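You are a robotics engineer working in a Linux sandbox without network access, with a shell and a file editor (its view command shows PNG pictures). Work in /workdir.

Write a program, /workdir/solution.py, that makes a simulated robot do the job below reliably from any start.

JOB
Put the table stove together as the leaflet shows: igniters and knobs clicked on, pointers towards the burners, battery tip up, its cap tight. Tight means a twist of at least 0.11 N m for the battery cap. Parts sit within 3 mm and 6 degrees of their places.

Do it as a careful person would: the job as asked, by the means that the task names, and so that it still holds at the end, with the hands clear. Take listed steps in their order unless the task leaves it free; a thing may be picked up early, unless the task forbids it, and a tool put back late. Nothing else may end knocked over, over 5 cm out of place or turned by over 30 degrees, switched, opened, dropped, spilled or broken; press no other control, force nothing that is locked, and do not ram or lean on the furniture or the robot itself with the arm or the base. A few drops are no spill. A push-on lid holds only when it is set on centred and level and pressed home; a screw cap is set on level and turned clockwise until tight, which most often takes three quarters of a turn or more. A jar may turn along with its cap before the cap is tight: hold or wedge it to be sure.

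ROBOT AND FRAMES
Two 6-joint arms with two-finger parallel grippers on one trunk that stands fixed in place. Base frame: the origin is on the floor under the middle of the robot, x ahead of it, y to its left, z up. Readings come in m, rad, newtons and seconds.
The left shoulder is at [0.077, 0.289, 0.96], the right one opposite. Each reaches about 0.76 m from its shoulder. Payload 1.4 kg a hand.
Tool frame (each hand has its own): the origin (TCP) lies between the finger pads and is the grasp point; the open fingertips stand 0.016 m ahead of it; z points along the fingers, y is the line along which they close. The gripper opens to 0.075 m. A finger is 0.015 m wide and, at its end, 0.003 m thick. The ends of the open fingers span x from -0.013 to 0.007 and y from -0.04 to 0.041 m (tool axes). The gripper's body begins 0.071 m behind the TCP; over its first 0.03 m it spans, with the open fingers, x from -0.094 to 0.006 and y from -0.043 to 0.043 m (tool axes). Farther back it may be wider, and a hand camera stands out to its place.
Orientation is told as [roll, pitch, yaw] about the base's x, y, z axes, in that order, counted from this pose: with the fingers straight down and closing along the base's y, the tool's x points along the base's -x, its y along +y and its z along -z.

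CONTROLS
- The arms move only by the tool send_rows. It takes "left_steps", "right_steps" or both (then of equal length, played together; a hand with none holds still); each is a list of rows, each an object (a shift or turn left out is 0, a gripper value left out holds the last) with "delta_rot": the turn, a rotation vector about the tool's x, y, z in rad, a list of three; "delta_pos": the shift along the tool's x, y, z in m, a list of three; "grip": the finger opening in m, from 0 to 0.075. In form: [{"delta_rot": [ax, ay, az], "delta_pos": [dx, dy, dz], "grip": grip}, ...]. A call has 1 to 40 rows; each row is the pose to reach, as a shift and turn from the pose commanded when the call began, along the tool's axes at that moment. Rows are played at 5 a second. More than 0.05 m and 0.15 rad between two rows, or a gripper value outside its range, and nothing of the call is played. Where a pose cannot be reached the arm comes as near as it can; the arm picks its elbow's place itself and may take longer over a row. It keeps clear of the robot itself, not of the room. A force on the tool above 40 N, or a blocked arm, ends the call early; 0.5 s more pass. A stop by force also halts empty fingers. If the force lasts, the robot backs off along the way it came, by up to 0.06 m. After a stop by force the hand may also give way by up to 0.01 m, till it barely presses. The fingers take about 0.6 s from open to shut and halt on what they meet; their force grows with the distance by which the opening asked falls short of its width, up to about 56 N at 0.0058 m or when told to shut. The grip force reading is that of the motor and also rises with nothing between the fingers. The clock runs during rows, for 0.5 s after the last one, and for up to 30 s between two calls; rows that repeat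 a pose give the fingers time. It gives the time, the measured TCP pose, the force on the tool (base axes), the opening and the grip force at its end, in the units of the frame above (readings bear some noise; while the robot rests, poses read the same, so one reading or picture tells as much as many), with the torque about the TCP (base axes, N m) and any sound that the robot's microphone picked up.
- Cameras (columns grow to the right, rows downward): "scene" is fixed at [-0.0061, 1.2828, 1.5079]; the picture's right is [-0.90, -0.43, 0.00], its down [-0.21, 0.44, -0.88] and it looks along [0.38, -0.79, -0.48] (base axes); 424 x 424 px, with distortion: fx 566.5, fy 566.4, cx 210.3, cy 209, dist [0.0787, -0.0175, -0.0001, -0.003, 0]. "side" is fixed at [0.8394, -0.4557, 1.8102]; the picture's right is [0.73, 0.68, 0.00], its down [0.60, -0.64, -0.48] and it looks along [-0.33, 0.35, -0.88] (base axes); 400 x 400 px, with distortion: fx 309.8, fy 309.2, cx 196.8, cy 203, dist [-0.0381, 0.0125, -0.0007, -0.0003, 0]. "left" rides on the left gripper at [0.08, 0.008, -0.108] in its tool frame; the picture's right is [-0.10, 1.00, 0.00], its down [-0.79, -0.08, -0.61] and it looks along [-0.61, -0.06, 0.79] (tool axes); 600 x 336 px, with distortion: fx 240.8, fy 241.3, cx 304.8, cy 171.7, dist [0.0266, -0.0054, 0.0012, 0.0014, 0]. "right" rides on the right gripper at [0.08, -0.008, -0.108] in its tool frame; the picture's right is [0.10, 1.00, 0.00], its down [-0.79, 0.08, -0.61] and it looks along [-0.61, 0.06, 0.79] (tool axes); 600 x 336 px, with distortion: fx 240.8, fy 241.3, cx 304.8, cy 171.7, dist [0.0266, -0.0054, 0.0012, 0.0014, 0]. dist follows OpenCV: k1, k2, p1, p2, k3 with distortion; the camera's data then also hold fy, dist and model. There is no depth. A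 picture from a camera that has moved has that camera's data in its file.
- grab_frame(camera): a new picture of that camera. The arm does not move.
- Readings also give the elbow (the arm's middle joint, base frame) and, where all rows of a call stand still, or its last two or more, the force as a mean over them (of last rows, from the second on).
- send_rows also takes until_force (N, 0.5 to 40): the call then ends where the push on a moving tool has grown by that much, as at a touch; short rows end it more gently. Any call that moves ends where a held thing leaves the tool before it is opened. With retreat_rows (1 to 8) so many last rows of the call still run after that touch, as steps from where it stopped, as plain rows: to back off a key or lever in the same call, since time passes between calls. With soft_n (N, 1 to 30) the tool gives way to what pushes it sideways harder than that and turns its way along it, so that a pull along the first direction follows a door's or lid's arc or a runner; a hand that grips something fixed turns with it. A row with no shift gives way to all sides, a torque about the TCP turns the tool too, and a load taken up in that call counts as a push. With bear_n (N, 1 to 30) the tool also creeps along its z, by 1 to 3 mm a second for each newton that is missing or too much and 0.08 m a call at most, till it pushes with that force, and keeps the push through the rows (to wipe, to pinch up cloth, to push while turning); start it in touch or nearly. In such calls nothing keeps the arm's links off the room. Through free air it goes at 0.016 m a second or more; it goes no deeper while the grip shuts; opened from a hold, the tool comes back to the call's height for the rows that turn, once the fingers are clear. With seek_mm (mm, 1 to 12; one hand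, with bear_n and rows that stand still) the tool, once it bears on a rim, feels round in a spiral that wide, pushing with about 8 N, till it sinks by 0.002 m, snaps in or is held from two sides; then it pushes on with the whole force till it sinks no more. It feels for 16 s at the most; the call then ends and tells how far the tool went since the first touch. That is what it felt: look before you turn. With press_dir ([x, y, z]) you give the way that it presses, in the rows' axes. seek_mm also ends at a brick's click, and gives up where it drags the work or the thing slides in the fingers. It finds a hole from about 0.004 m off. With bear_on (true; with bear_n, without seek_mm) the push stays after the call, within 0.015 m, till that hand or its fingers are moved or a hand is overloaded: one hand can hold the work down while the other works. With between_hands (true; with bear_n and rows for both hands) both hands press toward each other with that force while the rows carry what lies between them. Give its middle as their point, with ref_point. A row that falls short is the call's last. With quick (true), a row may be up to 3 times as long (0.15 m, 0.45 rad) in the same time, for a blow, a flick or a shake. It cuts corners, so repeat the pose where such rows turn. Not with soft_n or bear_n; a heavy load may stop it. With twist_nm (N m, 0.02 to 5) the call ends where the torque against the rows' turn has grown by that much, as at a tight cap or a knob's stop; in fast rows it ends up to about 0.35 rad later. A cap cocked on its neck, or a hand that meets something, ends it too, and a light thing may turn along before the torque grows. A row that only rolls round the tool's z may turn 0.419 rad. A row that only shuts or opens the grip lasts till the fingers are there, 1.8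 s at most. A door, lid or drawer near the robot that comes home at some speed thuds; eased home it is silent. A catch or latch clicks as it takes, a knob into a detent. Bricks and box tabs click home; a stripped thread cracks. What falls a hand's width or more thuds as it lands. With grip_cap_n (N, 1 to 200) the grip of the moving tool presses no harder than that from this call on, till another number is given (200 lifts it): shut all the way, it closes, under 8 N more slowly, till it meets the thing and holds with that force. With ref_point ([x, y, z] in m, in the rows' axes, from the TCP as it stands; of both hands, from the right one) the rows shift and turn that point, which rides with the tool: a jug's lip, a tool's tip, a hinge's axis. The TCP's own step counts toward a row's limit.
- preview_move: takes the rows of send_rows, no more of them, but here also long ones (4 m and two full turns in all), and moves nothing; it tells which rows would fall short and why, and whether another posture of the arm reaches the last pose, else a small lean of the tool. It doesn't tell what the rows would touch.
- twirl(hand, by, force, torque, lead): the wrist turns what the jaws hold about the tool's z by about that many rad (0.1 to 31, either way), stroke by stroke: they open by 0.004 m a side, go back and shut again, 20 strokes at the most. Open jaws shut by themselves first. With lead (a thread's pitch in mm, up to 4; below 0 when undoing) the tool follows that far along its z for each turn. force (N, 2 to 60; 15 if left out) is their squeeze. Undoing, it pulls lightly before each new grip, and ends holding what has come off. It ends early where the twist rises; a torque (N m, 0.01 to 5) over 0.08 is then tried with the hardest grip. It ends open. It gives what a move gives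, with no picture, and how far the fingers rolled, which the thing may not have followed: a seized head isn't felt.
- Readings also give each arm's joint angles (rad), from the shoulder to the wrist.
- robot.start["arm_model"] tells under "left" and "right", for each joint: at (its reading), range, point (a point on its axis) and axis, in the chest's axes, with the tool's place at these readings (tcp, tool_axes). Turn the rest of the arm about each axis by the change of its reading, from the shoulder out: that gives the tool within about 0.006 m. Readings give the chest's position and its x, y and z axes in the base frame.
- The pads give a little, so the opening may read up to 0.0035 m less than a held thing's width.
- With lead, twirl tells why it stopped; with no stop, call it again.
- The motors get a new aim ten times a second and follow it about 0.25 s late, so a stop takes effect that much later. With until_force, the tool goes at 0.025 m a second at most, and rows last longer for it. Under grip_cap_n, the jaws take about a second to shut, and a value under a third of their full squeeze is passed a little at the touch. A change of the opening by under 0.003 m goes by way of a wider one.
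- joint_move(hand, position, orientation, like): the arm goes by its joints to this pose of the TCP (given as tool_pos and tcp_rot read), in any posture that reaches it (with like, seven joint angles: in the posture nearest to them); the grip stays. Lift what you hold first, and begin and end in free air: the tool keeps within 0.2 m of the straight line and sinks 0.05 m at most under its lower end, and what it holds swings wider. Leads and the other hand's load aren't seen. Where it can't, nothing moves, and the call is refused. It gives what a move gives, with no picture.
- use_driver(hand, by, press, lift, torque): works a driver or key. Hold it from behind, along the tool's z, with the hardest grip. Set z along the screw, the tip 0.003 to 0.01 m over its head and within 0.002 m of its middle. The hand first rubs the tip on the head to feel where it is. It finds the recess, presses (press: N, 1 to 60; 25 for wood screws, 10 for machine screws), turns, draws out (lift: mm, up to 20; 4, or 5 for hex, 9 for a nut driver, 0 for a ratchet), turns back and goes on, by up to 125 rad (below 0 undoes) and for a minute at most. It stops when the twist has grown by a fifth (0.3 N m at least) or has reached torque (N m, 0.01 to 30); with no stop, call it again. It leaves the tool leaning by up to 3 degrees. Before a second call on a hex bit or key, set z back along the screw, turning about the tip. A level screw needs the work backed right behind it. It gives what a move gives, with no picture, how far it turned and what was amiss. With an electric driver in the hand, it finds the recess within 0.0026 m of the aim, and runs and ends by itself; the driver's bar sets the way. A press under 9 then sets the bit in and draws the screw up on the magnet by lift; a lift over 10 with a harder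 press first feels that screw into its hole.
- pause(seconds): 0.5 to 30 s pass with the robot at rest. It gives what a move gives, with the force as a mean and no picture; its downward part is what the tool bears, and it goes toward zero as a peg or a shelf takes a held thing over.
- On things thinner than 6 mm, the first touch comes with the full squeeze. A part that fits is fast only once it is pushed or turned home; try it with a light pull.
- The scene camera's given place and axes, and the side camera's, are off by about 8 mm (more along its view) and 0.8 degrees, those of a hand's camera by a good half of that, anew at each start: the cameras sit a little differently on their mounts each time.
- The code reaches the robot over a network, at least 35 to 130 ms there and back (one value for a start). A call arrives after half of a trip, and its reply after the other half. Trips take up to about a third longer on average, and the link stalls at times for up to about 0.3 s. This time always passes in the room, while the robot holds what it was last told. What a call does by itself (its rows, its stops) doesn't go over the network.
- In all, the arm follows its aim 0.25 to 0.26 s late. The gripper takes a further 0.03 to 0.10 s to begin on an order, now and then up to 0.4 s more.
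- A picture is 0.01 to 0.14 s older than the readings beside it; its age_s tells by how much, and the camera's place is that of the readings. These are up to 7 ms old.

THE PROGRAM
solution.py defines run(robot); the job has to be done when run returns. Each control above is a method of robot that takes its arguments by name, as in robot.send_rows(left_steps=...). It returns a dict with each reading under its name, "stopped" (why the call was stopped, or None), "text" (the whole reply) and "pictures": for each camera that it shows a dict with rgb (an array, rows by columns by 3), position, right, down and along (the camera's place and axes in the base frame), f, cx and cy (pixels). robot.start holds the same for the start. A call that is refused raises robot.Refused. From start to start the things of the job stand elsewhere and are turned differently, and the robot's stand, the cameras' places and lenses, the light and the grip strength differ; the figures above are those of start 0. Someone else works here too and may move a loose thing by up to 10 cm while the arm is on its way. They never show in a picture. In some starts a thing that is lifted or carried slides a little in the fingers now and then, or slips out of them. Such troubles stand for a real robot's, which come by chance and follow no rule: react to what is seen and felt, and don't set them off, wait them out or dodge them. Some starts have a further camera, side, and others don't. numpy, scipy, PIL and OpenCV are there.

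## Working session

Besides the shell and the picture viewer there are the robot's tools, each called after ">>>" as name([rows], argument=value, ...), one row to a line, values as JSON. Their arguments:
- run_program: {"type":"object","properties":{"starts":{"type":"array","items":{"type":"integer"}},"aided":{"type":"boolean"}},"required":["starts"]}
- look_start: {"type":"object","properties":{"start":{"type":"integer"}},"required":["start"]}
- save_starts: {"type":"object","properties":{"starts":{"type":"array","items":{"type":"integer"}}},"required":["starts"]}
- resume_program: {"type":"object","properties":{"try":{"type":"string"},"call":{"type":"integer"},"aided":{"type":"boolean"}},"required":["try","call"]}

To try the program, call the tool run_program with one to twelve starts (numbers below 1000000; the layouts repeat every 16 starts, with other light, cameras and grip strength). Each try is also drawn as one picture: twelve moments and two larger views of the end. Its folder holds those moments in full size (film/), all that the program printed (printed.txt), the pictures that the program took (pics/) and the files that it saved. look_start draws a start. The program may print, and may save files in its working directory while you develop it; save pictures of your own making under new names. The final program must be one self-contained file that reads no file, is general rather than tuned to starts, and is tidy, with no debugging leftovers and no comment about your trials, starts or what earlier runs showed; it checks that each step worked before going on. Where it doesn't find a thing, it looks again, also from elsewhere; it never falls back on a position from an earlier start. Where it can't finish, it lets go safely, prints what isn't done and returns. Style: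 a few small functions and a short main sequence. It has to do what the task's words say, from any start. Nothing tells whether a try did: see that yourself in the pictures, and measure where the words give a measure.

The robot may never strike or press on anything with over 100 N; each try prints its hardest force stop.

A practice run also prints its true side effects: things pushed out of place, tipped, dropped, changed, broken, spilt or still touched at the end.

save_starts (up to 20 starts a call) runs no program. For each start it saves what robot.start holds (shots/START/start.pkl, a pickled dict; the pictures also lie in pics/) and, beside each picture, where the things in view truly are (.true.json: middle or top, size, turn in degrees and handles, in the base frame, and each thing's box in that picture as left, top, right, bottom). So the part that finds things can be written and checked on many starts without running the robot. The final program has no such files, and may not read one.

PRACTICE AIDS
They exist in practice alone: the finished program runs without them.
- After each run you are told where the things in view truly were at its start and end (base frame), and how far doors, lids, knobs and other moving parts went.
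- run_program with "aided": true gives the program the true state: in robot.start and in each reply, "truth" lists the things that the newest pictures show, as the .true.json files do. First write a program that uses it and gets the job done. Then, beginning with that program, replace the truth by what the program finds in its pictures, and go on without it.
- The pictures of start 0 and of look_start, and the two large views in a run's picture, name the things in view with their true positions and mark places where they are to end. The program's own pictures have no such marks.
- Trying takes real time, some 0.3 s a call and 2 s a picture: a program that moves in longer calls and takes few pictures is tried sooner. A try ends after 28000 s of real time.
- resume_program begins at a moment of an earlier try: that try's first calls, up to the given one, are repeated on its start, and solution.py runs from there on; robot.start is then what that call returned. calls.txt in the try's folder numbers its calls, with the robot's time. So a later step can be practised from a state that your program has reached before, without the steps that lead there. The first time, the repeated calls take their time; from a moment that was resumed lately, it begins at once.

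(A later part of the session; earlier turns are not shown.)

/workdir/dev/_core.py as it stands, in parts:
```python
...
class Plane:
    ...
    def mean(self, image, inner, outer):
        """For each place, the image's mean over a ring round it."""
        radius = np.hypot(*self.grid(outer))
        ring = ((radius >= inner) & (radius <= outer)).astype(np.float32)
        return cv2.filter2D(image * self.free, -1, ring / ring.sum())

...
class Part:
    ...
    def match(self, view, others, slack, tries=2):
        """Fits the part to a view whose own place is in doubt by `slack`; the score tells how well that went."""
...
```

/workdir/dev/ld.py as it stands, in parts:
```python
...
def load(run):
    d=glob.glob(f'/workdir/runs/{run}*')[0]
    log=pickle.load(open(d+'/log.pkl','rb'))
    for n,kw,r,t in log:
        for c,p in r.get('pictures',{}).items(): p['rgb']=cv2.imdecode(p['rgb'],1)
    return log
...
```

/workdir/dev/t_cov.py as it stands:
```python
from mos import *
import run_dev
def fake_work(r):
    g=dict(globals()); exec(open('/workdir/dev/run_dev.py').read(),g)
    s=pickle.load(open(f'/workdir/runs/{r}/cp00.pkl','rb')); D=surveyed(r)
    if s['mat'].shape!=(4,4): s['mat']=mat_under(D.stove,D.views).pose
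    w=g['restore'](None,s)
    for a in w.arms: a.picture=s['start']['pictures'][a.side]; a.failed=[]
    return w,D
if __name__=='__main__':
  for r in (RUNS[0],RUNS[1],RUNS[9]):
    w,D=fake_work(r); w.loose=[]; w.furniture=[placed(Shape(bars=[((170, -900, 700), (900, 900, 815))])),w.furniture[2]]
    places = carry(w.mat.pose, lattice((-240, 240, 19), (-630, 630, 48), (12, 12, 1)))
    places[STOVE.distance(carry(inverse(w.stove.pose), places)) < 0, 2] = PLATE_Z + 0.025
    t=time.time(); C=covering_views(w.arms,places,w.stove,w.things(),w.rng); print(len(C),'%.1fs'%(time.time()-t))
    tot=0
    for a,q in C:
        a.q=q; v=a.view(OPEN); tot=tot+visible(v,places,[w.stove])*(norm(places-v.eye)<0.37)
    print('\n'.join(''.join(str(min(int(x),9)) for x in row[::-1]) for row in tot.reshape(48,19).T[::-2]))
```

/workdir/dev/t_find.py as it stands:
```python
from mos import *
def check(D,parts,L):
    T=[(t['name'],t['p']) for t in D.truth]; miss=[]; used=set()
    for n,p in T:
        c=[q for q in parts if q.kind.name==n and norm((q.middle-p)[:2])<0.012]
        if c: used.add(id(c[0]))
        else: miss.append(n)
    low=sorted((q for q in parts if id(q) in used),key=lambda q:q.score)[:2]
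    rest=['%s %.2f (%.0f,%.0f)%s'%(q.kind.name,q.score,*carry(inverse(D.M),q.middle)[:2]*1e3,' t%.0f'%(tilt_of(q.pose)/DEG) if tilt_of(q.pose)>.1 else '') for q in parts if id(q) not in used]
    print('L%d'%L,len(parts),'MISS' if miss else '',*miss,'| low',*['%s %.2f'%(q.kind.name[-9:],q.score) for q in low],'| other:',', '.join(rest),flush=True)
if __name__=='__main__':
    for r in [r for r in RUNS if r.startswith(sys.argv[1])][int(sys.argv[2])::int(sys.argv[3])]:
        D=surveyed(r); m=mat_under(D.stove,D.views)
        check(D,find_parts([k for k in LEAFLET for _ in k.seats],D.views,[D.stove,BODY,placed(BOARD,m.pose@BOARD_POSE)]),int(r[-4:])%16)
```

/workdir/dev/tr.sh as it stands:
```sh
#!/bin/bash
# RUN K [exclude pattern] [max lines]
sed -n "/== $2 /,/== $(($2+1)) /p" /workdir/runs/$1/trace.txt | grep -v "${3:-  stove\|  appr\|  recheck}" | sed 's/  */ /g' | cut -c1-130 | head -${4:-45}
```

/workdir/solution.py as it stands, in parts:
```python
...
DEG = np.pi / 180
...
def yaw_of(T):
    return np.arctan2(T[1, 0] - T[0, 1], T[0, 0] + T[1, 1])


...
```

```bash
cd /workdir; cat > dev/st_sits.py <<'E'
import glob,re,sys,numpy as np
from collections import defaultdict
D=defaultdict(list)
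for f in sorted(glob.glob('/workdir/runs/%s_*/trace.txt'%sys.argv[1])):
    k=None
    for l in open(f):
        m=re.match(r'\d+ == (\d+)',l)
        if m: k=int(m[1])
        if ' sits ' in l and len(l.split())>4:
            p=l.split(); D[k].append((p[2]=='True',*map(float,(p[3],p[4],p[5],p[6],p[8],p[10]))))
for k,v in sorted(D.items()):
    v=np.array(v); t=v[v[:,0]>0]; print(k,len(t),'sup %.2f'%t[:,1].min(),'mean',t[:,2:5].mean(0).round(1),'maxxy %.1f'%np.hypot(t[:,2],t[:,3]).max(),'z',t[:,4].min(),t[:,4].max(),'tilt',np.sort(t[:,5])[-3:],'yaw',abs(t[:,6]).max(),'F',v[v[:,0]==0][:,1:6].tolist())
E
python dev/st_sits.py '01[89]'; dev/tr.sh 018_start1058 15 | head -30
```

```text
0 14 sup 0.56 mean [ 0.2 -0.7  0.1] maxxy 2.8 z -0.6 0.5 tilt [0.8 0.9 0.9] yaw 0.3 F []
1 14 sup 0.55 mean [ 0.3  0.  -0. ] maxxy 2.3 z -0.7 0.5 tilt [1.5 2.6 2.8] yaw 0.2 F []
4 14 sup 0.59 mean [ 0.  -0.  -0.1] maxxy 1.2 z -0.3 0.6 tilt [1.2 1.4 1.4] yaw 0.1 F []
5 14 sup 0.50 mean [-0.  -0.1  0.2] maxxy 0.9 z -0.1 0.4 tilt [0.9 1.3 1.4] yaw 0.0 F []
6 14 sup 0.65 mean [ 0.6 -0.1 -0.1] maxxy 1.4 z -0.6 0.5 tilt [0.6 0.8 0.9] yaw 0.0 F [[0.71, -2.3, 2.3, 0.3, 1.0]]
7 14 sup 0.61 mean [ 0.3 -0.   0.1] maxxy 1.0 z -0.3 0.3 tilt [0.5 0.6 0.8] yaw 0.0 F []
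8 14 sup 0.82 mean [ 0.6 -0.5  0.5] maxxy 2.6 z 0.1 0.9 tilt [0.7 1.1 1.1] yaw 0.0 F []
9 14 sup 0.64 mean [ 0.6 -0.   0.4] maxxy 2.0 z 0.0 0.8 tilt [0.6 0.8 0.9] yaw 0.0 F []
10 14 sup 0.70 mean [ 0.6 -0.5 -0.1] maxxy 1.6 z -0.5 0.7 tilt [0.4 0.4 0.5] yaw 0.3 F []
11 14 sup 0.65 mean [ 0.5  0.4 -0. ] maxxy 1.7 z -0.7 0.6 tilt [0.4 0.4 0.6] yaw 0.5 F []
12 14 sup 0.59 mean [-0.3  0.3  0.1] maxxy 2.1 z -0.3 1.1 tilt [0.7 0.8 2.9] yaw 0.0 F []
13 14 sup 0.62 mean [-0.3 -0.3  0.3] maxxy 2.3 z -0.2 0.7 tilt [0.7 0.9 2.8] yaw 0.0 F [[0.74, -3.1, -3.4, 0.3, 0.5]]
16 13 sup 0.68 mean [-0.6  0.1 -0.2] maxxy 1.1 z -0.3 -0.1 tilt [0.5 0.6 0.7] yaw 0.0 F []
17 13 sup 0.72 mean [-0.1 -0.2 -0.1] maxxy 1.4 z -0.3 0.1 tilt [1.8 1.9 2.2] yaw 0.0 F []
687 == 15 knob cpu 353
687 plan right 1.1 True
692 inspect True 0.54 moved 1.3 0.0 0.4 at 409.5 -448.2 748.5 tilt 0
692 plan right 1.1 True
701 picked right z 748.7 pitch -5 gap 32.3
703 load 0.50 sur 1.2 step 0.5 0.1 0.2 at -2.3 2.3 35.7 tilt 2.7 gap 32.3 yaw -0.3
705 load 0.51 sur 1.1 step 0.3 0.1 0.2 at -2.8 -0.3 21.8 tilt 0.8 gap 32.3 yaw 0.1
709 load 0.50 sur 1.1 step 0.3 0.1 0.2 at -0.8 0.3 14.7 tilt 0.2 gap 32.3 yaw -0.1
712 send {'bear_n': 3} t1887 F 0.6 1.5 5.8 Mz -0.07 []
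713 load 0.60 sur 1.2 step 0.2 0.2 0.2 at 0.9 0.4 -0.5 tilt 0.3 gap 32.3 yaw -0.3
714 push -0.0 -0.0 -8.0 F -0.4 0.1 3.1 moved -0.0 -0.7 -0.5 
715 send t1892 F 1.7 1.0 9.9 Mz 0.03 snap []
715 push -0.0 -0.0 -13.0 F 1.7 1.0 9.9 moved -0.5 0.4 -1.7 snap
718 sits True
718 == 16 battery cpu 357
```

```bash
cd /workdir; cat dev/lk.py | head -30; H=45 S=400 RAW=1 python dev/lk.py 019_start1076:558-561,590-602
```

```text
from dv import *
K={k.name:k.shape for k in LEAFLET}; K['stove']=STOVE
class Look:
    def __init__(s,pic): s.pic=pic; s.things=[]; s.tag=None; s.meta=None
    @property
    def view(s):
        pic={**s.pic,'rgb':cv2.imdecode(s.pic['rgb'],1)}
        if s.meta is None: return View(pic,camera_pose(pic))
        side,cam,tool,gap,grey=s.meta; v=View(pic,cam,grey); mask_hand(v,tool,gap); v.side,v.tool,v.gap=side,tool,gap; return v
def rawlog(run): return pickle.load(open(glob.glob(f'/workdir/runs/{run}*')[0]+'/log.pkl','rb'))
def looks(run):
    out={}; k=0
    for n,kw,r,t in rawlog(run)[1:]:
        if n=='base': k=kw
        elif n!='note':
            k+=1
            if n=='grab_frame': kp=k; out[k]=Look(list(r['pictures'].values())[0])
        elif kw[0]=='look':
            L=out[kp]; L.meta=kw[1:6]; things,L.tag=kw[6:8]
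            L.things=[(a,T) for a,T in L.things if not(len(things)==1 and a==things[0][0] and norm(T[:3,3]-things[0][1][:3,3])<0.02)]+things
    return out
def crop(L,size=300,half=75,dots=True,at=(0,0,0.012)):
    v=L.view; k=size/2/half; c=v.pixel(carry(v.tool,at)) if hasattr(v,'tool') else np.array([305,205.])
    im=cv2.warpAffine(v.rgb,np.array([[-k,0,size/2+k*c[0]],[0,-k,size/2+k*c[1]]]),(size,size),flags=cv2.INTER_CUBIC)
    if dots and L.things:
        for u in size/2-k*(v.pixel(edges_in(v,[Th(K[a],T) for a,T in L.things]).points)-c): cv2.circle(im,tuple(np.round(u*16).astype(int)),13,(255,0,255),-1,cv2.LINE_AA,4)
    return im
if __name__=='__main__':
    ims=[];lab=[]; half=int(os.environ.get('H',100)); size=int(os.environ.get('S',400))
    for spec in sys.argv[1:]:
```

View /workdir/v/a.png

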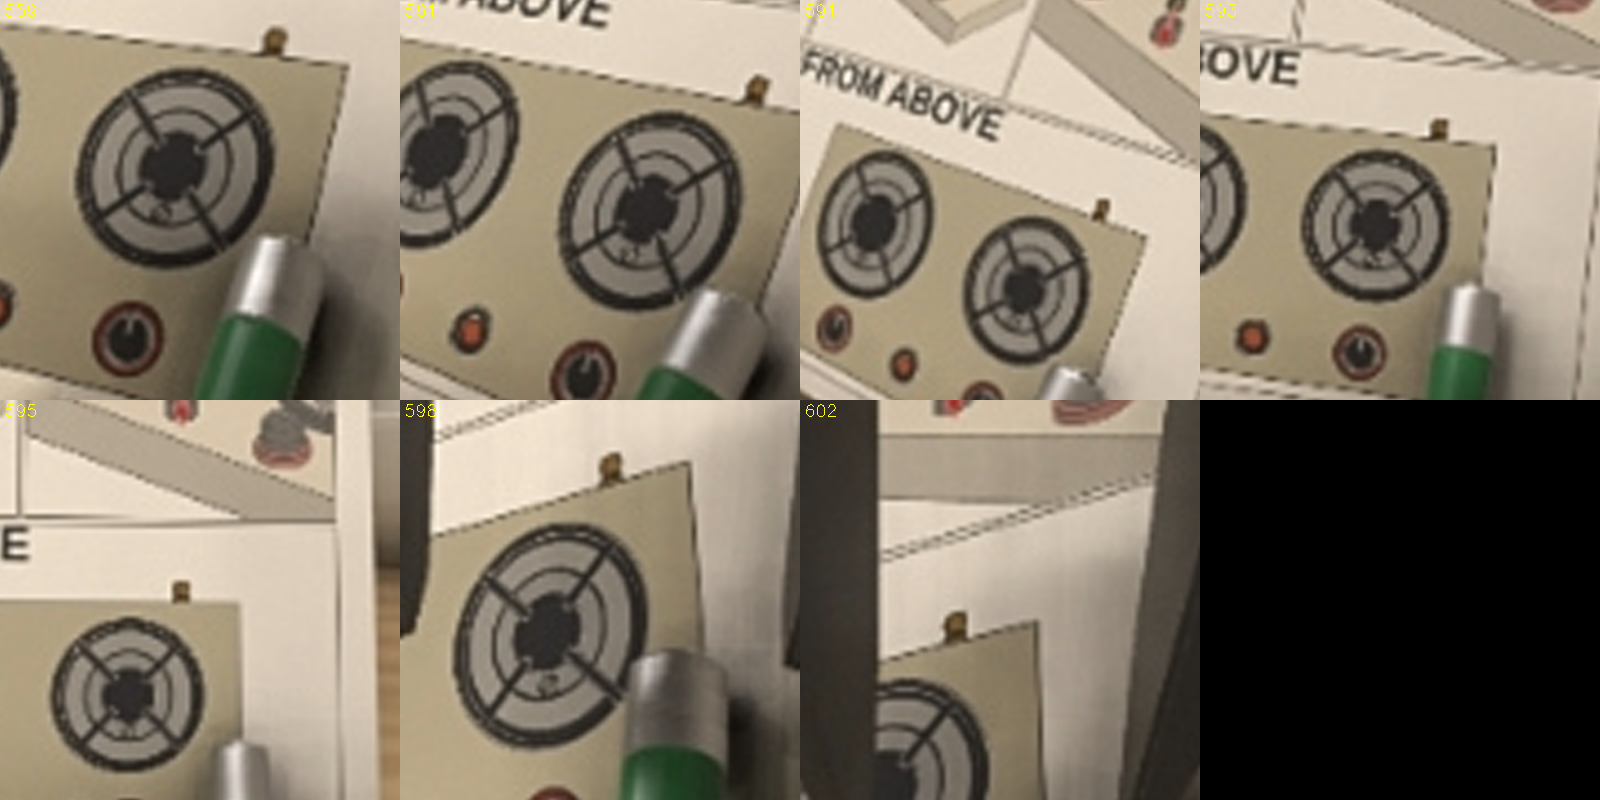

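```bash
cd /workdir; dev/tr.sh 018_start1060 16 | head -30; python - <<'E'
import pickle,numpy as np
exec(open('/workdir/solution.py').read())
for r in ('018_start1060','019_start1076'):
  for c in (0,16):
    s=pickle.load(open(f'/workdir/runs/{r}/cp{c:02d}.pkl','rb'))
    for p in s['loose']:
        if p['name']=='battery': print(r,c,(p['pose'][:3,3]*1e3).round(1),p['pose'][:3,2].round(2),round(p['score'],2))
  print(s['mat'][:3,3],yaw_of(s['mat'])/DEG,s['stove'][:3,3])
E
H=100 S=400 python dev/lk.py 019_start1076:558-561,590-602
```

```text
812 == 16 battery cpu 398
812 plan right 33.9 False
816 inspect True 0.25 moved -5.0 0.4 -2.6 at 681.4 -259.5 745.8 tilt 44
816 plan right 19.8 False
834 picked right z 743.8 pitch -90 gap 12.9
836 load 0.63 sur 1.4 step 0.2 -0.0 1.3 at -22.4 156.8 58.9 tilt 0.3 gap 12.9 UNSURE
838 load 0.59 sur 1.2 step 0.0 -0.1 1.1 at -22.9 152.7 49.2 tilt 0.0 gap 12.9
840 load 0.59 sur 1.1 step 0.5 -0.1 -1.1 at -19.7 150.8 36.4 tilt 0.3 gap 12.9
843 plan left 2.0 True
848 inspect True 0.66 moved 1.4 -0.4 3.0 at 420.7 70.8 805.3 tilt 0
848 plan left 2.0 True
859 picked left z 805.4 pitch -20 gap 12.7
861 load 0.76 sur 0.8 step 0.4 -0.6 0.2 at -2.3 -2.9 66.3 tilt 0.6 gap 12.7
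863 load 0.76 sur 0.7 step 0.3 -0.4 0.2 at -1.4 2.4 61.6 tilt 0.9 gap 12.7
868 load 0.70 sur 0.5 step 0.3 -0.3 0.2 at -1.6 1.1 47.4 tilt 0.7 gap 12.7
873 load 0.73 sur 0.7 step 0.3 -0.4 0.2 at -0.2 -0.9 51.8 tilt 0.5 gap 12.7
876 send {'bear_n': 3} t2311 F 0.9 -1.1 5.7 Mz 0.09 []
877 load 0.31 sur 0.3 step 0.2 -0.1 0.2 at -0.7 0.4 13.3 tilt 0.7 gap 12.7
880 sits True 0.89 -0.4 0.5 -0.2 tilt 0.5 yaw -0.0
880 == 17 battery cap cpu 430
018_start1060 0 [ 686.5 -259.7  748.3] [ 0.68 -0.02  0.73] 0.31
018_start1060 16 [ 686.5 -259.7  748.3] [ 0.68 -0.02  0.73] 0.31
[ 0.50307616 -0.07758982  0.75      ] -0.9999999999999938 [ 0.51703912 -0.07983385  0.805     ]
019_start1076 0 [ 681.5 -256.6  747.3] [ 0.74 -0.01  0.68] 0.43
019_start1076 16 [ 681.5 -256.6  747.3] [ 0.74 -0.01  0.68] 0.43
[ 0.50253311 -0.0764618   0.75      ] -0.9999999999999938 [ 0.51649607 -0.07870583  0.805     ]
```

```bash
cd /workdir; H=100 S=400 python dev/lk.py 019_start1076:595-611,662-680
```

```text
(no output)
```

View /workdir/v/a.png

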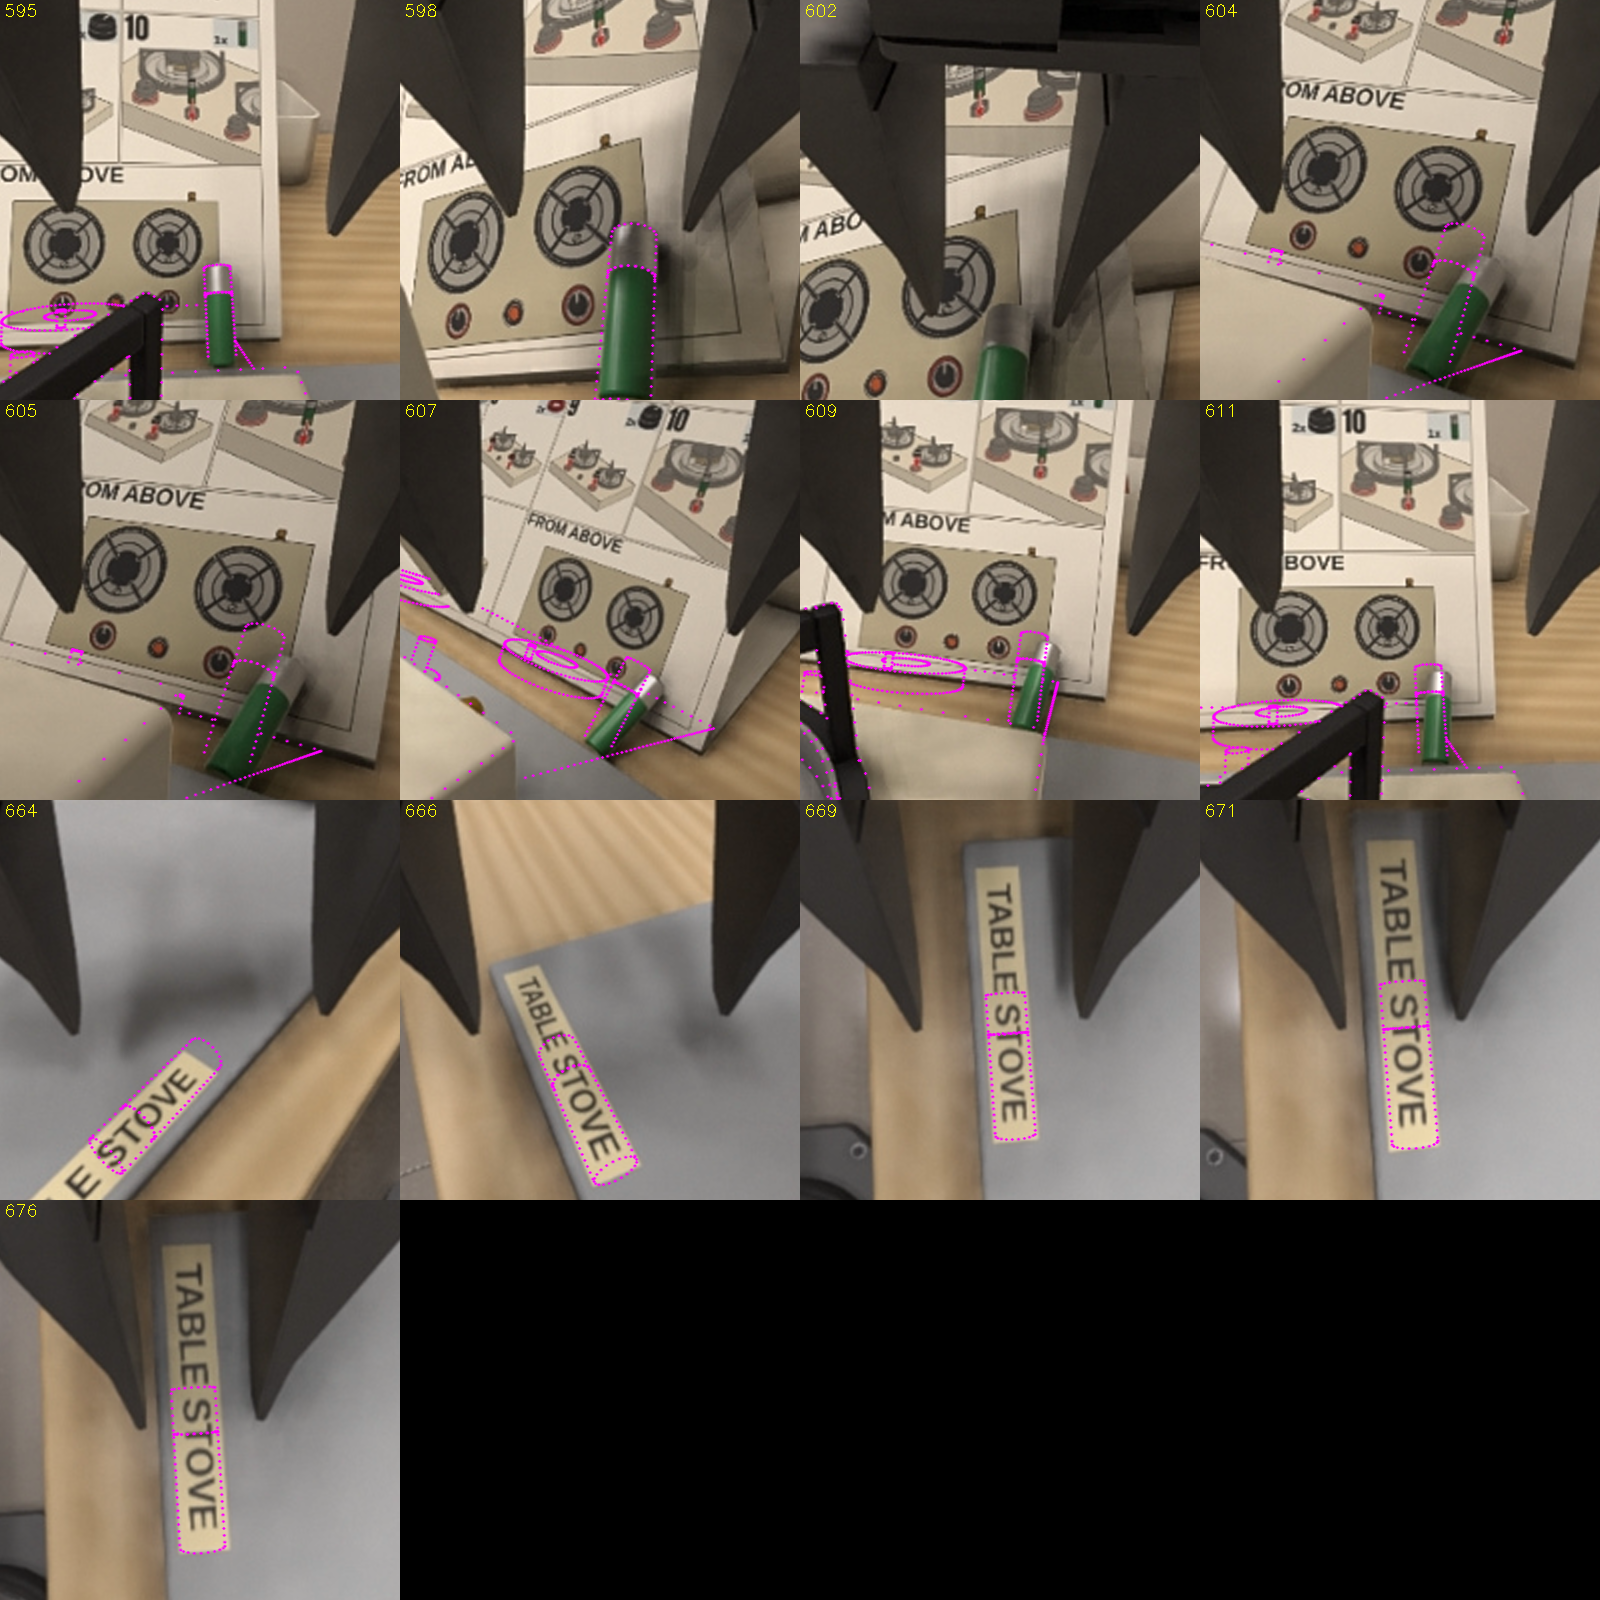

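```bash
cd /workdir; dev/tr.sh 019_start1082 3 "  stove\|  appr" 60 | cut -c1-200; dev/tr.sh 019_start1082 17 "  stove\|  appr" 24;  grep -h "stopped" runs/019_start1082/trace.txt | cut -c1-260 | head
```

```text
166 == 3 igniter cpu 79
166 TROUBLE plan no grasp brings it to its place
171 inspect True 0.51 moved -1.9 0.3 -0.5 at 215.8 51.1 748.4 tilt 90
171 TROUBLE plan no grasp brings it to its place
171 TROUBLE plan no grasp brings it to its place
175 inspect True 0.65 moved -0.9 -0.2 -1.6 at 215.0 50.8 746.7 tilt 90
175 TROUBLE plan no grasp brings it to its place
175 TROUBLE plan no grasp brings it to its place
179 inspect True 0.65 moved 0.2 0.6 0.7 at 215.2 51.3 747.4 tilt 90
179 TROUBLE plan no grasp brings it to its place
179 TROUBLE plan no grasp brings it to its place
183 inspect True 0.56 moved 0.4 0.4 0.2 at 215.6 51.6 747.5 tilt 89
183 TROUBLE plan no grasp brings it to its place
183 TROUBLE plan no grasp brings it to its place
187 inspect True 0.55 moved -0.2 -0.2 -0.0 at 215.3 51.4 747.4 tilt 89
187 TROUBLE plan no grasp brings it to its place
187 TROUBLE plan no grasp brings it to its place
191 inspect True 0.60 moved 0.2 0.6 0.2 at 215.5 51.9 747.5 tilt 88
191 plan left 52.8 False
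194 recheck 0.88 sur 0.6 step -0.2 0.5 -0.3 
199 ease 0.3 0.3 2.4
199 send t678 F -5.7 7.8 28.1 Mz 0.72 row 5 (row 5: the arm would meet the robot's body; short by 0.005 m and 0.017 rad) []
199 TROUBLE approach the arm was stopped: row 5 (row 5: the arm would meet the robot's body; short by 0.005 m and 0.017 rad)
199 TROUBLE pick the arm was stopped: row 5 (row 5: the arm would meet the robot's body; short by 0.005 m and 0.017 rad)
199 plan left 55.7 False
203 inspect True 0.66 moved 0.1 -0.3 0.6 at 215.5 52.0 747.6 tilt 88
203 plan left 45.6 False
206 recheck 0.77 sur 0.6 step -0.0 0.3 -0.3 
211 ease -0.9 0.6 2.8
211 send t751 F -8.3 9.0 26.7 Mz 0.53 row 1 (row 1: the arm would meet the robot's body; short by 0.005 m and 0.035 rad) []
211 TROUBLE approach the arm was stopped: row 1 (row 1: the arm would meet the robot's body; short by 0.005 m and 0.035 rad)
211 TROUBLE pick the arm was stopped: row 1 (row 1: the arm would meet the robot's body; short by 0.005 m and 0.035 rad)
211 TROUBLE fit_part the arm was stopped: row 1 (row 1: the arm would meet the robot's body; short by 0.005 m and 0.035 rad)
211 FAILED 3 the arm was stopped: row 1 (row 1: the arm would meet the robot's body; short by 0.005 m and 0.035 rad)
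211 == 4 large burner base cpu 437
704 == 17 battery cap cpu 538
704 plan right 27.8 True
708 inspect True 0.72 moved 1.3 -3.9 1.0 at 238.5 -378.3 747.6 tilt 25
708 plan right 21.3 True
711 recheck 0.51 sur 0.4 step -0.2 -0.2 -0.2 
713 TROUBLE recheck it has been moved
713 TROUBLE pick it has been moved
713 plan right 28.4 True
717 inspect True 0.72 moved 0.4 -0.5 0.5 at 238.6 -379.0 747.8 tilt 25
717 plan right 22.3 True
720 recheck 0.55 sur 0.4 step -0.3 0.1 -0.3 
722 TROUBLE recheck it has been moved
722 TROUBLE pick it has been moved
722 plan right 29.2 True
726 inspect True 0.72 moved 0.2 0.1 0.9 at 238.5 -378.7 748.6 tilt 25
726 plan right 21.9 True
729 recheck 0.63 sur 0.5 step 0.1 -0.4 -0.4 
731 TROUBLE recheck it has been moved
731 TROUBLE pick it has been moved
731 plan right 27.6 True
735 inspect True 0.73 moved -0.8 -0.5 -0.3 at 237.7 -379.5 747.8 tilt 25
735 plan right 27.0 True
738 recheck 0.59 sur 0.8 step -0.2 0.8 -0.0 
740 TROUBLE recheck it has been moved
199 TROUBLE approach the arm was stopped: row 5 (row 5: the arm would meet the robot's body; short by 0.005 m and 0.017 rad)
199 TROUBLE pick the arm was stopped: row 5 (row 5: the arm would meet the robot's body; short by 0.005 m and 0.017 rad)
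211 TROUBLE approach the arm was stopped: row 1 (row 1: the arm would meet the robot's body; short by 0.005 m and 0.035 rad)
211 TROUBLE pick the arm was stopped: row 1 (row 1: the arm would meet the robot's body; short by 0.005 m and 0.035 rad)
211 TROUBLE fit_part the arm was stopped: row 1 (row 1: the arm would meet the robot's body; short by 0.005 m and 0.035 rad)
211 FAILED 3 the arm was stopped: row 1 (row 1: the arm would meet the robot's body; short by 0.005 m and 0.035 rad)
560 TROUBLE approach the arm was stopped: row 3 (row 3: the arm would meet the robot's body; short by 0.021 m and 0.052 rad)
560 TROUBLE pick the arm was stopped: row 3 (row 3: the arm would meet the robot's body; short by 0.021 m and 0.052 rad)
579   send  t1543 F -0.1 -0.5 3.1 Mz 0.04 stopped in row 1 (right hand): the force on the tool passed its limit at 40 N (the readings are from  []
```

```bash
cd /workdir; H=130 S=400 python dev/lk.py 019_start1082:168-171,194-200,206-212,705-713,558-580; dev/tr.sh 019_start1082 14 "  stove" 60 | cut -c1-200
```

```text
550 == 14 knob cpu 484
550 plan right 1.1 True
554 inspect True 0.53 moved 1.7 0.5 -2.0 at 251.5 -180.6 746.1 tilt 0
554 plan left 2.3 True
557 appr -0.0 -0.6 1.2 | 0.0 -0.0 -0.0
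558 recheck 0.63 sur 4.2 step -4.6 0.6 1.9 
560 send t1504 F 4.0 -10.4 -0.9 Mz -0.05 row 3 (row 3: the arm would meet the robot's body; short by 0.021 m and 0.052 rad) []
560 TROUBLE approach the arm was stopped: row 3 (row 3: the arm would meet the robot's body; short by 0.021 m and 0.052 rad)
560 TROUBLE pick the arm was stopped: row 3 (row 3: the arm would meet the robot's body; short by 0.021 m and 0.052 rad)
560 plan right 1.6 True
565 inspect True 0.51 moved 6.7 -2.7 -4.4 at 254.2 -182.7 743.7 tilt 0
565 plan right 5.3 True
567 appr -1.4 -2.5 -1.1 | -0.6 0.4 -0.1
568 recheck 0.62 sur 2.5 step -1.2 1.8 1.3 
569 appr -2.1 -1.9 -2.5 | -0.2 0.3 -0.0
570 recheck 0.60 sur 1.4 step -0.0 0.7 -0.0 
571 appr -0.6 -0.1 1.6 | -0.3 -0.2 0.0
572 recheck 0.62 sur 1.1 step 0.1 0.4 -0.3 
573 appr 0.6 1.1 3.6 | -0.3 -0.2 0.1
574 appr 0.6 1.2 3.0 | -0.1 -0.3 0.2
575 appr 0.2 1.1 2.3 | 0.1 -0.2 0.4
576 appr -0.2 1.0 1.7 | 0.1 -0.1 0.1
577 recheck 0.64 sur 1.4 step -0.1 0.2 -0.6 
579 send t1543 F -0.1 -0.5 3.1 Mz 0.04 stopped in row 1 (right hand): the force on the tool passed its limit at 40 N (the readings
580 TROUBLE pick the grasp missed it
580 plan right 5.6 True
584 inspect True 0.53 moved -2.5 -3.6 3.8 at 250.8 -183.9 747.9 tilt 0
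584 plan right 1.8 True
586 appr -2.9 -1.8 -2.9 | -0.6 0.6 -0.1
587 recheck 0.60 sur 1.1 step -0.6 -0.5 0.1 
588 appr -1.7 -0.4 -1.1 | -0.5 0.2 0.2
589 recheck 0.63 sur 1.0 step -0.3 -0.4 -0.0 
590 appr 0.4 -0.7 0.0 | 0.3 0.2 -0.2
591 recheck 0.62 sur 0.9 step -0.3 -0.1 -0.2 
593 picked right z 747.8 pitch 0 gap 32.6
595 load 0.58 sur 0.9 step 0.2 0.3 -0.0 at 4.2 1.6 41.5 tilt 0.4 gap 32.6 yaw -0.8
596 appr 2.4 -0.1 2.3 | 0.4 -0.4 -0.2
597 load 0.58 sur 0.9 step 0.2 0.3 -0.1 at 2.9 -0.4 29.6 tilt 0.3 gap 32.6 yaw -0.2
598 appr 1.7 1.6 1.3 | 0.3 -0.4 -0.1
599 appr -1.9 0.7 0.6 | -0.1 0.1 0.5
600 appr -1.1 0.6 -0.8 | 0.2 0.0 -0.1
601 appr -1.2 -0.6 0.6 | 0.0 0.1 0.3
602 load 0.55 sur 0.8 step 0.3 0.3 0.2 at -1.2 -0.2 16.2 tilt 0.2 gap 32.6 yaw 0.1
603 appr -0.6 -0.2 1.1 | 0.1 -0.0 -0.0
605 send {'bear_n': 3} t1604 F -0.1 2.0 5.1 Mz -0.01 snap []
606 load 0.60 sur 0.9 step 0.1 0.2 0.2 at 0.6 0.1 -1.0 tilt 0.3 gap 32.2 yaw 0.3
609 sits True
609 == 15 knob cpu 501
```

View /workdir/v/a.png

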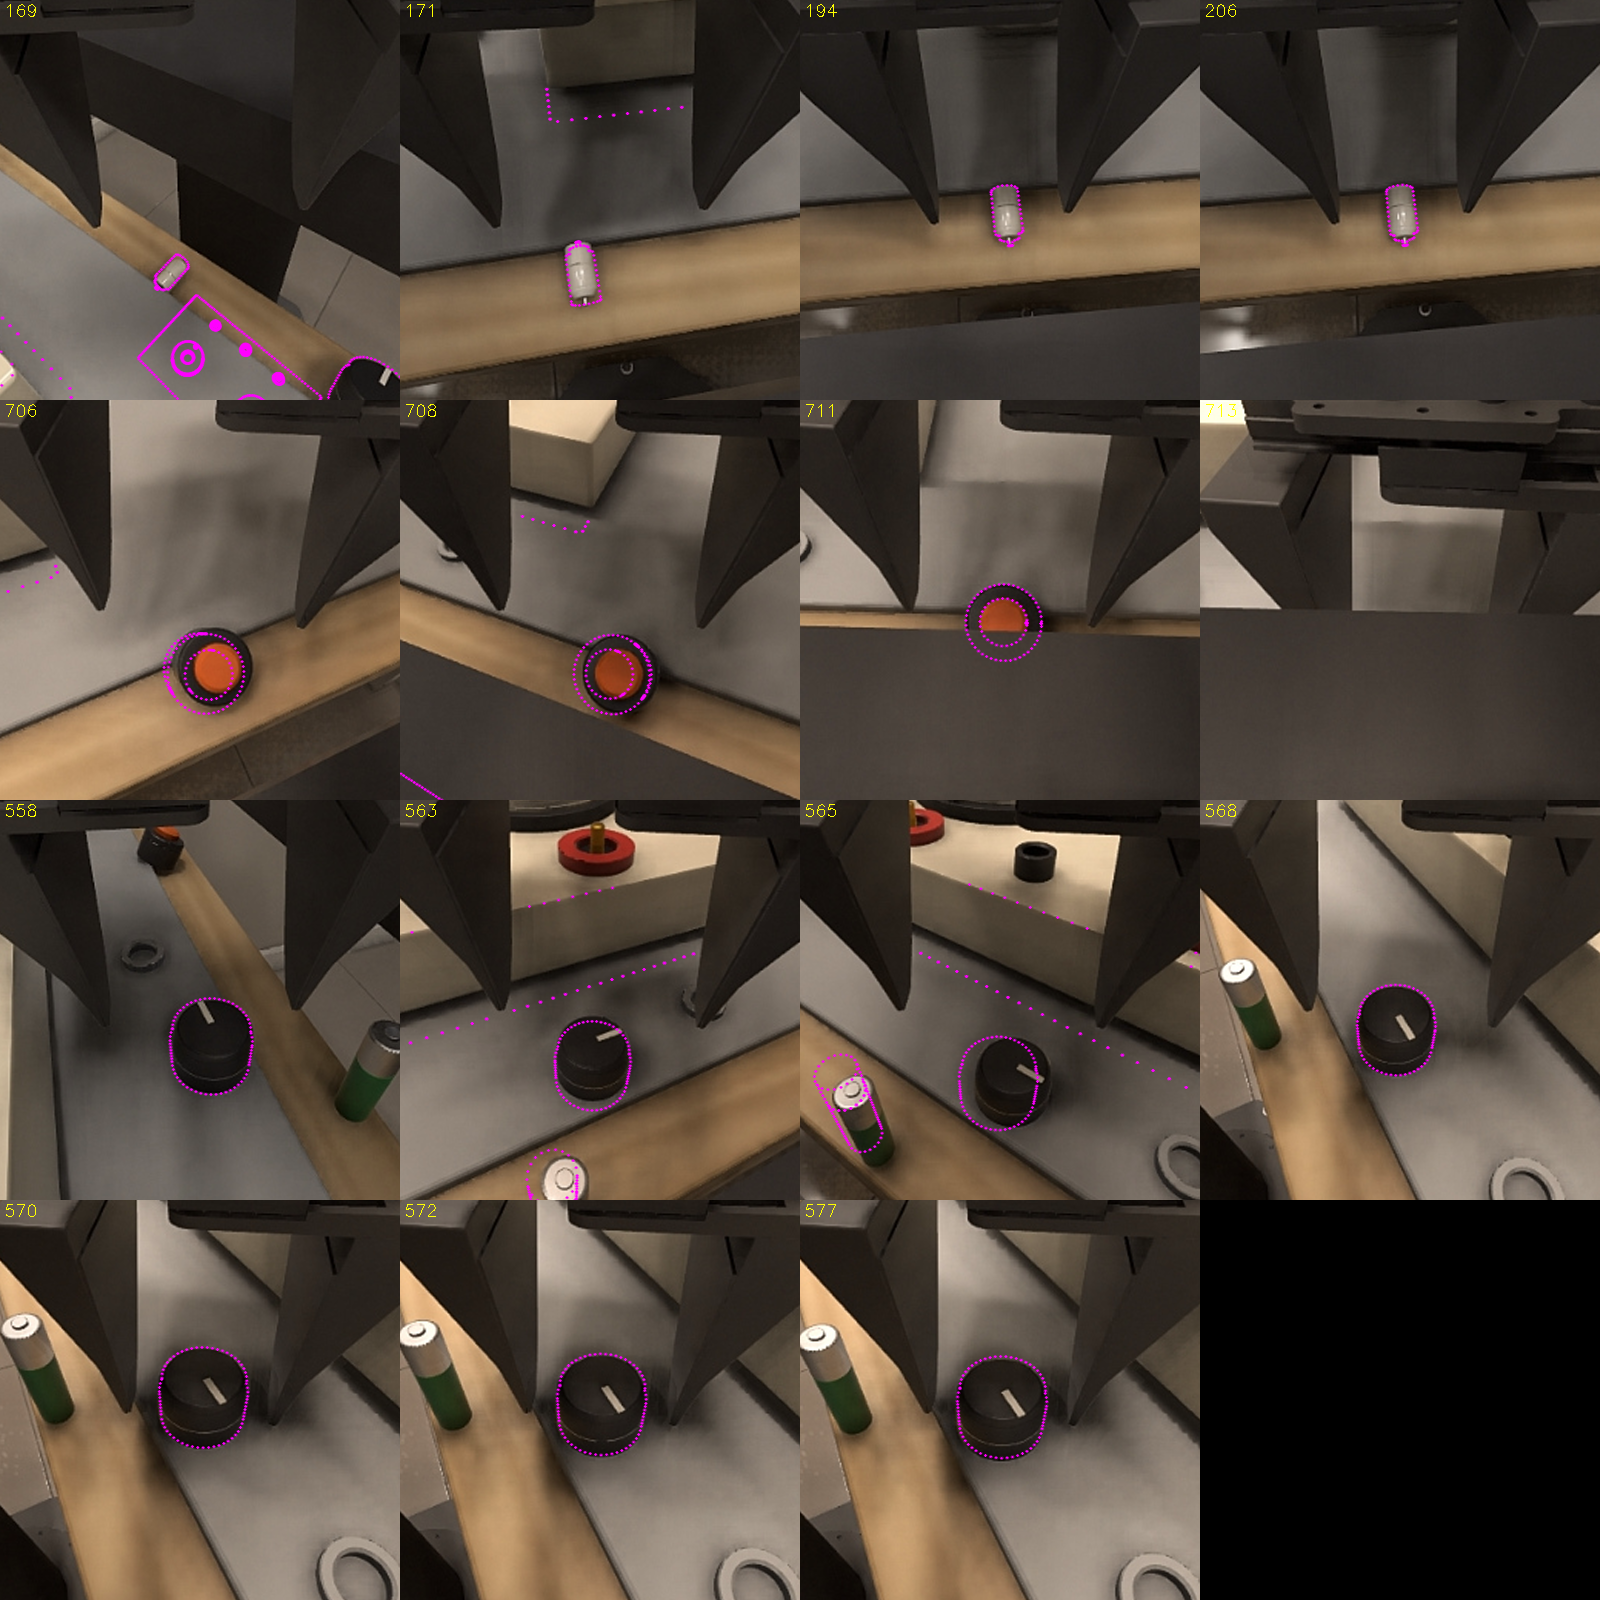

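View /workdir/runs/019_start1082/film.png

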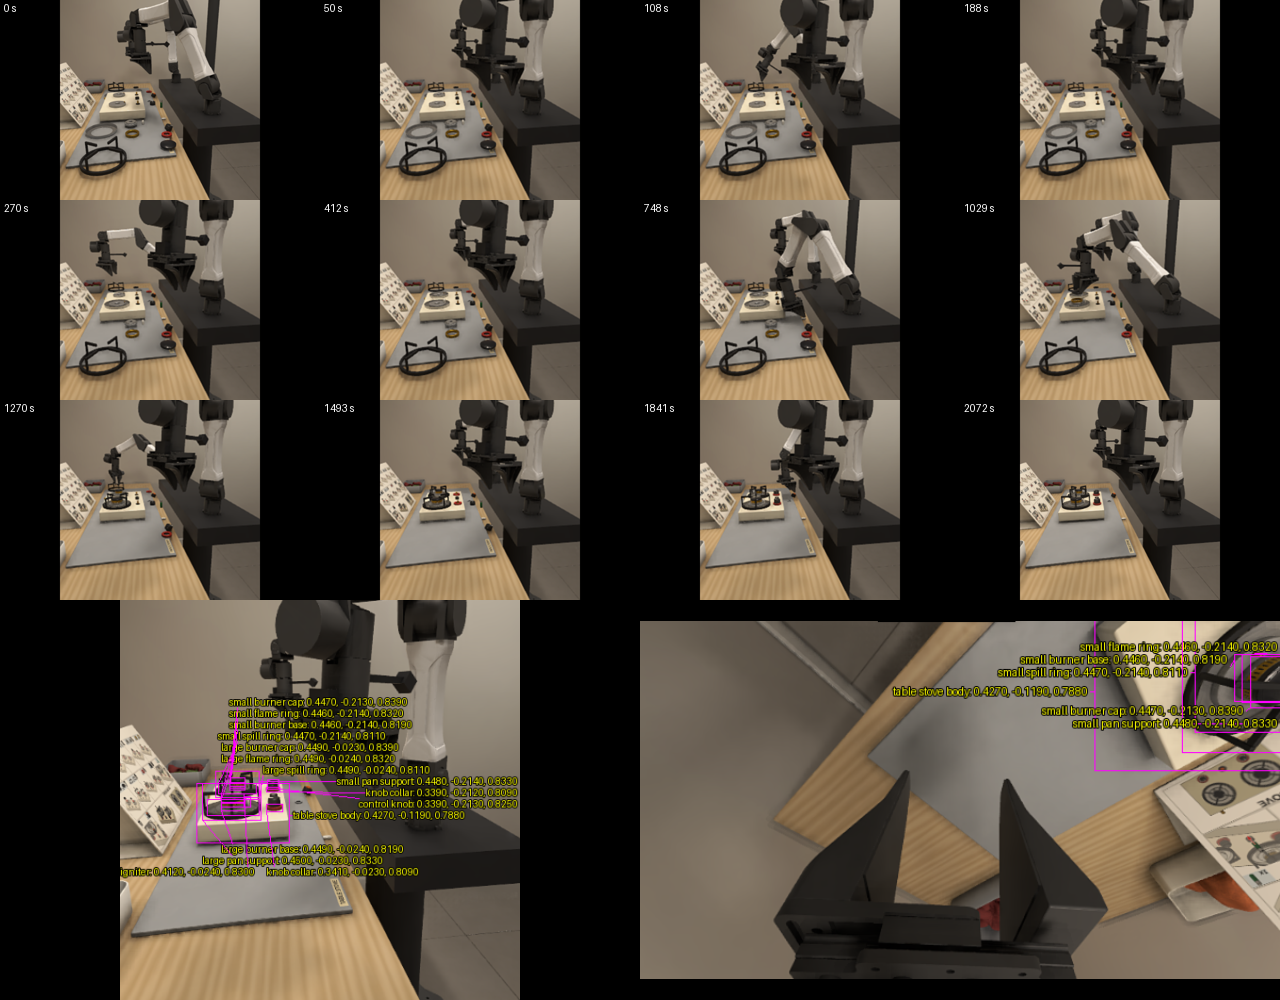

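```bash
cd /workdir; ls shots | head -40; ls runs | grep -E "start(5|9|21|25|1013|1029|1033|11|27|1035)$"; cat dev/t_ig8.py; cat dev/t_why2.py | head -30
```

```text
0
1
10
11
12
13
14
15
2
3
4
5
6
7
8
9
005_start5
006_start21
006_start25
006_start27
014_start1013
016_start1029
016_start1033
016_start1035
from plan_test import *
ims=[];lab=[]
for spec in sys.argv[1:]:
    L,x,y=map(int,spec.split(',')); w,D=stocked(L); w.loose=[p for p in w.loose if p.kind is not IGNITER]; th=w.hiding()
    p=np.array([x,y,765])*MM
    if x==0: p=[t['p'] for t in D.truth if t['name']=='igniter'][0]
    else: p=carry(D.M,p)
    pl=[likely_places(v,[IGNITER],MAT_Z-.003,w.possible) for v in D.views]
    V=[(i,v) for i,v in enumerate(D.views) if norm(v.eye-p)<.52 and visible(v,p[None],th)[0]]
    print('L',L,BY[L],p,[(i,'%.2f'%max([s for s,q in pl[i][IGNITER] if norm((q-p)[:2])<.025],default=0),'%.2f'%norm(v.eye-p)) for i,v in V])
    tr=[]
    for _ in range(3): print('  ',[('%.2f'%c.score,(c.middle*1e3).round().astype(int).tolist(),'%.0f'%(tilt_of(c.pose)/DEG),['%.2f'%s for s in c.scores]) for c in candidates(IGNITER,D.views,pl,th,spread(2,.5),tr) if norm(c.middle-p)<.03])
    for i,v in (V*6)[:6]: ims.append(zoom(v,[Th(IGNITER.shape,pose(p-UP*.012))],130,margin=1.5,show=False)); lab.append('%d:%d'%(L,i))
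sheet(ims,12,'v/a.png',1,lab)
from plan_test import *
for spec in sys.argv[1:]:
    L,name,i=spec.split(':'); w,D=stocked(int(L)); k=[k for k in LEAFLET if k.name.endswith(name)][0]
    for kk in LEAFLET[:LEAFLET.index(k)]:
        for s,p in zip(kk.seats,[p for p in w.loose if p.kind is kk]): p.pose=w.stove.pose@s
    p=sorted([p for p in w.loose if p.kind is k],key=lambda p:-tilt_of(p.pose))[int(i)]; g,style=grasps_of(k); th=w.things(p)
    print(spec,'at',p.middle*1e3,'axis',p.pose[:3,2],'stove',carry(inverse(w.stove.pose),p.middle)*1e3)
    for a in w.arms:
        T=(p.pose@g).reshape(-1,4,4); T=T[a.chain.room(a.joints_for(T))>.02]
        if not len(T): continue
        G=np.array([clearance(lifted(T,.002),(opening_for(k),k.width),[t]) for t in th]+[clearance(a.chain.tool(a.joints_for(T)),k.width,[BODY])]); N=[getattr(getattr(t,'kind',None),'name',['stove','table','board','mat'][[STOVE,TABLE,BOARD,MAT].index(t.shape)] if not hasattr(t,'kind') else '') for t in th]+['body']
        for j in np.argsort(-G.min(0))[:3]: print(' ',a.side,'pitch %.0f head %.0f z %.0f'%(np.arccos(-T[j,2,2])/DEG,np.arctan2(T[j,1,2],T[j,0,2])/DEG,T[j,2,3]*1e3),*['%s %.1f'%(N[m],G[m,j]*1e3) for m in np.argsort(G[:,j])[:2]])
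```

```bash
cd /workdir; cat dev/plan_test.py; cat dev/t_find2.py | head -30; python - <<'E'
import json,glob
for L in (5,9,11):
    S={}
    for f in glob.glob(f'shots/{L}/**/*.true.json',recursive=True):
        d=json.load(open(f)); d=d if isinstance(d,list) else d.get('things',d)
        for t in d: S[(t['name'],tuple(t.get('middle',t.get('top',[]))))]=(t.get('size'),t.get('turn_deg',t.get('turn')))
    print(L,[(k[0],k[1]) for k in S if any(n in k[0] for n in ('igniter','stove','battery','leaflet','mat'))])
E
```

```text
from t_cov import *
from t_find import check
BY={int(r[-4:])%16:r for r in RUNS if r[:3] in('014','016')}
def stocked(L):
    r=BY[L]; w,D=fake_work(r); f=f'/workdir/dev/cache/st_{r}.pkl'; w.loose=[]
    if not os.path.exists(f):
        P=find_parts([k for k in LEAFLET for _ in k.seats],D.views,w.hiding(),w.possible); check(D,P,L)
        for p in P: squared_up(p)
        pickle.dump([(p.kind.name,p.pose,p.cov,p.score) for p in P],open(f,'wb'))
    for n,T,c,s in pickle.load(open(f,'rb')): w.loose.append(Part(KK[n],T,c)); w.loose[-1].score=s
    return w,D
def dry(w,L):
    out=[]; t0=time.time()
    for k in LEAFLET:
        for seat in k.seats:
            c=[p for p in w.loose if p.kind is k]; S=w.stove.pose@seat; txt=''
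            if not c: w.fitted.append(Part(k,S,spread(1,1))); out.append('none'); continue
            p=min(c,key=lambda p:norm(p.middle-S[:3,3]))
            try:
                for _ in range(4):
                    leg=w.plan(p,S); p.pose=leg.target; txt+='%s%.0f'%(leg.arm.side[0].upper(),leg.cost)
                    if leg.last: break
            except Trouble: txt+='XX'
            p.pose=S; w.loose.remove(p); w.fitted.append(p); out.append(txt)
    try: a,g,ang=stroke_for(w.arms,p,w.things(p)); out.append('%s%.0f'%(a.side[0],ang/DEG))
    except Trouble: out.append('xx')
    print('L%d'%L,'%.0fs'%(time.time()-t0),*out,flush=True)
if __name__=='__main__':
    for L in map(int,sys.argv[1:]): dry(stocked(L)[0],L)
from plan_test import *
for L in map(int,sys.argv[1:]):
    w,D=stocked(L); dry(w,L)
5 [('table stove body', ()), ('battery', ()), ('igniter', ())]
9 [('table stove body', ()), ('battery', ()), ('igniter', ())]
11 [('table stove body', ()), ('battery', ()), ('igniter', ())]
```

>>> look_start(start=5)

```text
time: 0.0
left_tool_pos: [0.2754, 0.4459, 1.0265]
left_tcp_rot: [0.005, 0.002, 0.012]
left_ft_force: [0.2, 0.2, -0.3]
left_moment: [-0.05, 0.0, 0.0]
left_finger_gap: 0.0753
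left_grasp_force: 0.0
left_joint angles: [-0.511, 0.112, 0.0, 1.522, 1.508, 1.576, -0.499]
left_elbow: [0.1041, 0.3221, 1.2229]
right_tool_pos: [0.2492, -0.4763, 1.024]
right_tcp_rot: [-0.009, 0.005, -0.014]
right_ft_force: [-0.4, -0.1, 0.5]
right_moment: [-0.01, 0.01, 0.0]
right_finger_gap: 0.0748
right_grasp_force: 0.0
right_joint angles: [-0.644, 0.089, 0.0, 1.559, 1.494, 1.581, -0.63]
right_elbow: [0.0926, -0.3274, 1.2232]
chest position: [-0.0001, -0.0001, 0.9599]
chest axes: [[1.0, 0.0, 0.0], [0.0, 1.0, 0.0], [0.0, 0.0, 1.0]]
pictures: runs/020_start5/pics/000_scene.png, runs/020_start5/pics/000_right.png, runs/020_start5/pics/000_left.png, runs/020_start5/pics/000_side.png
```

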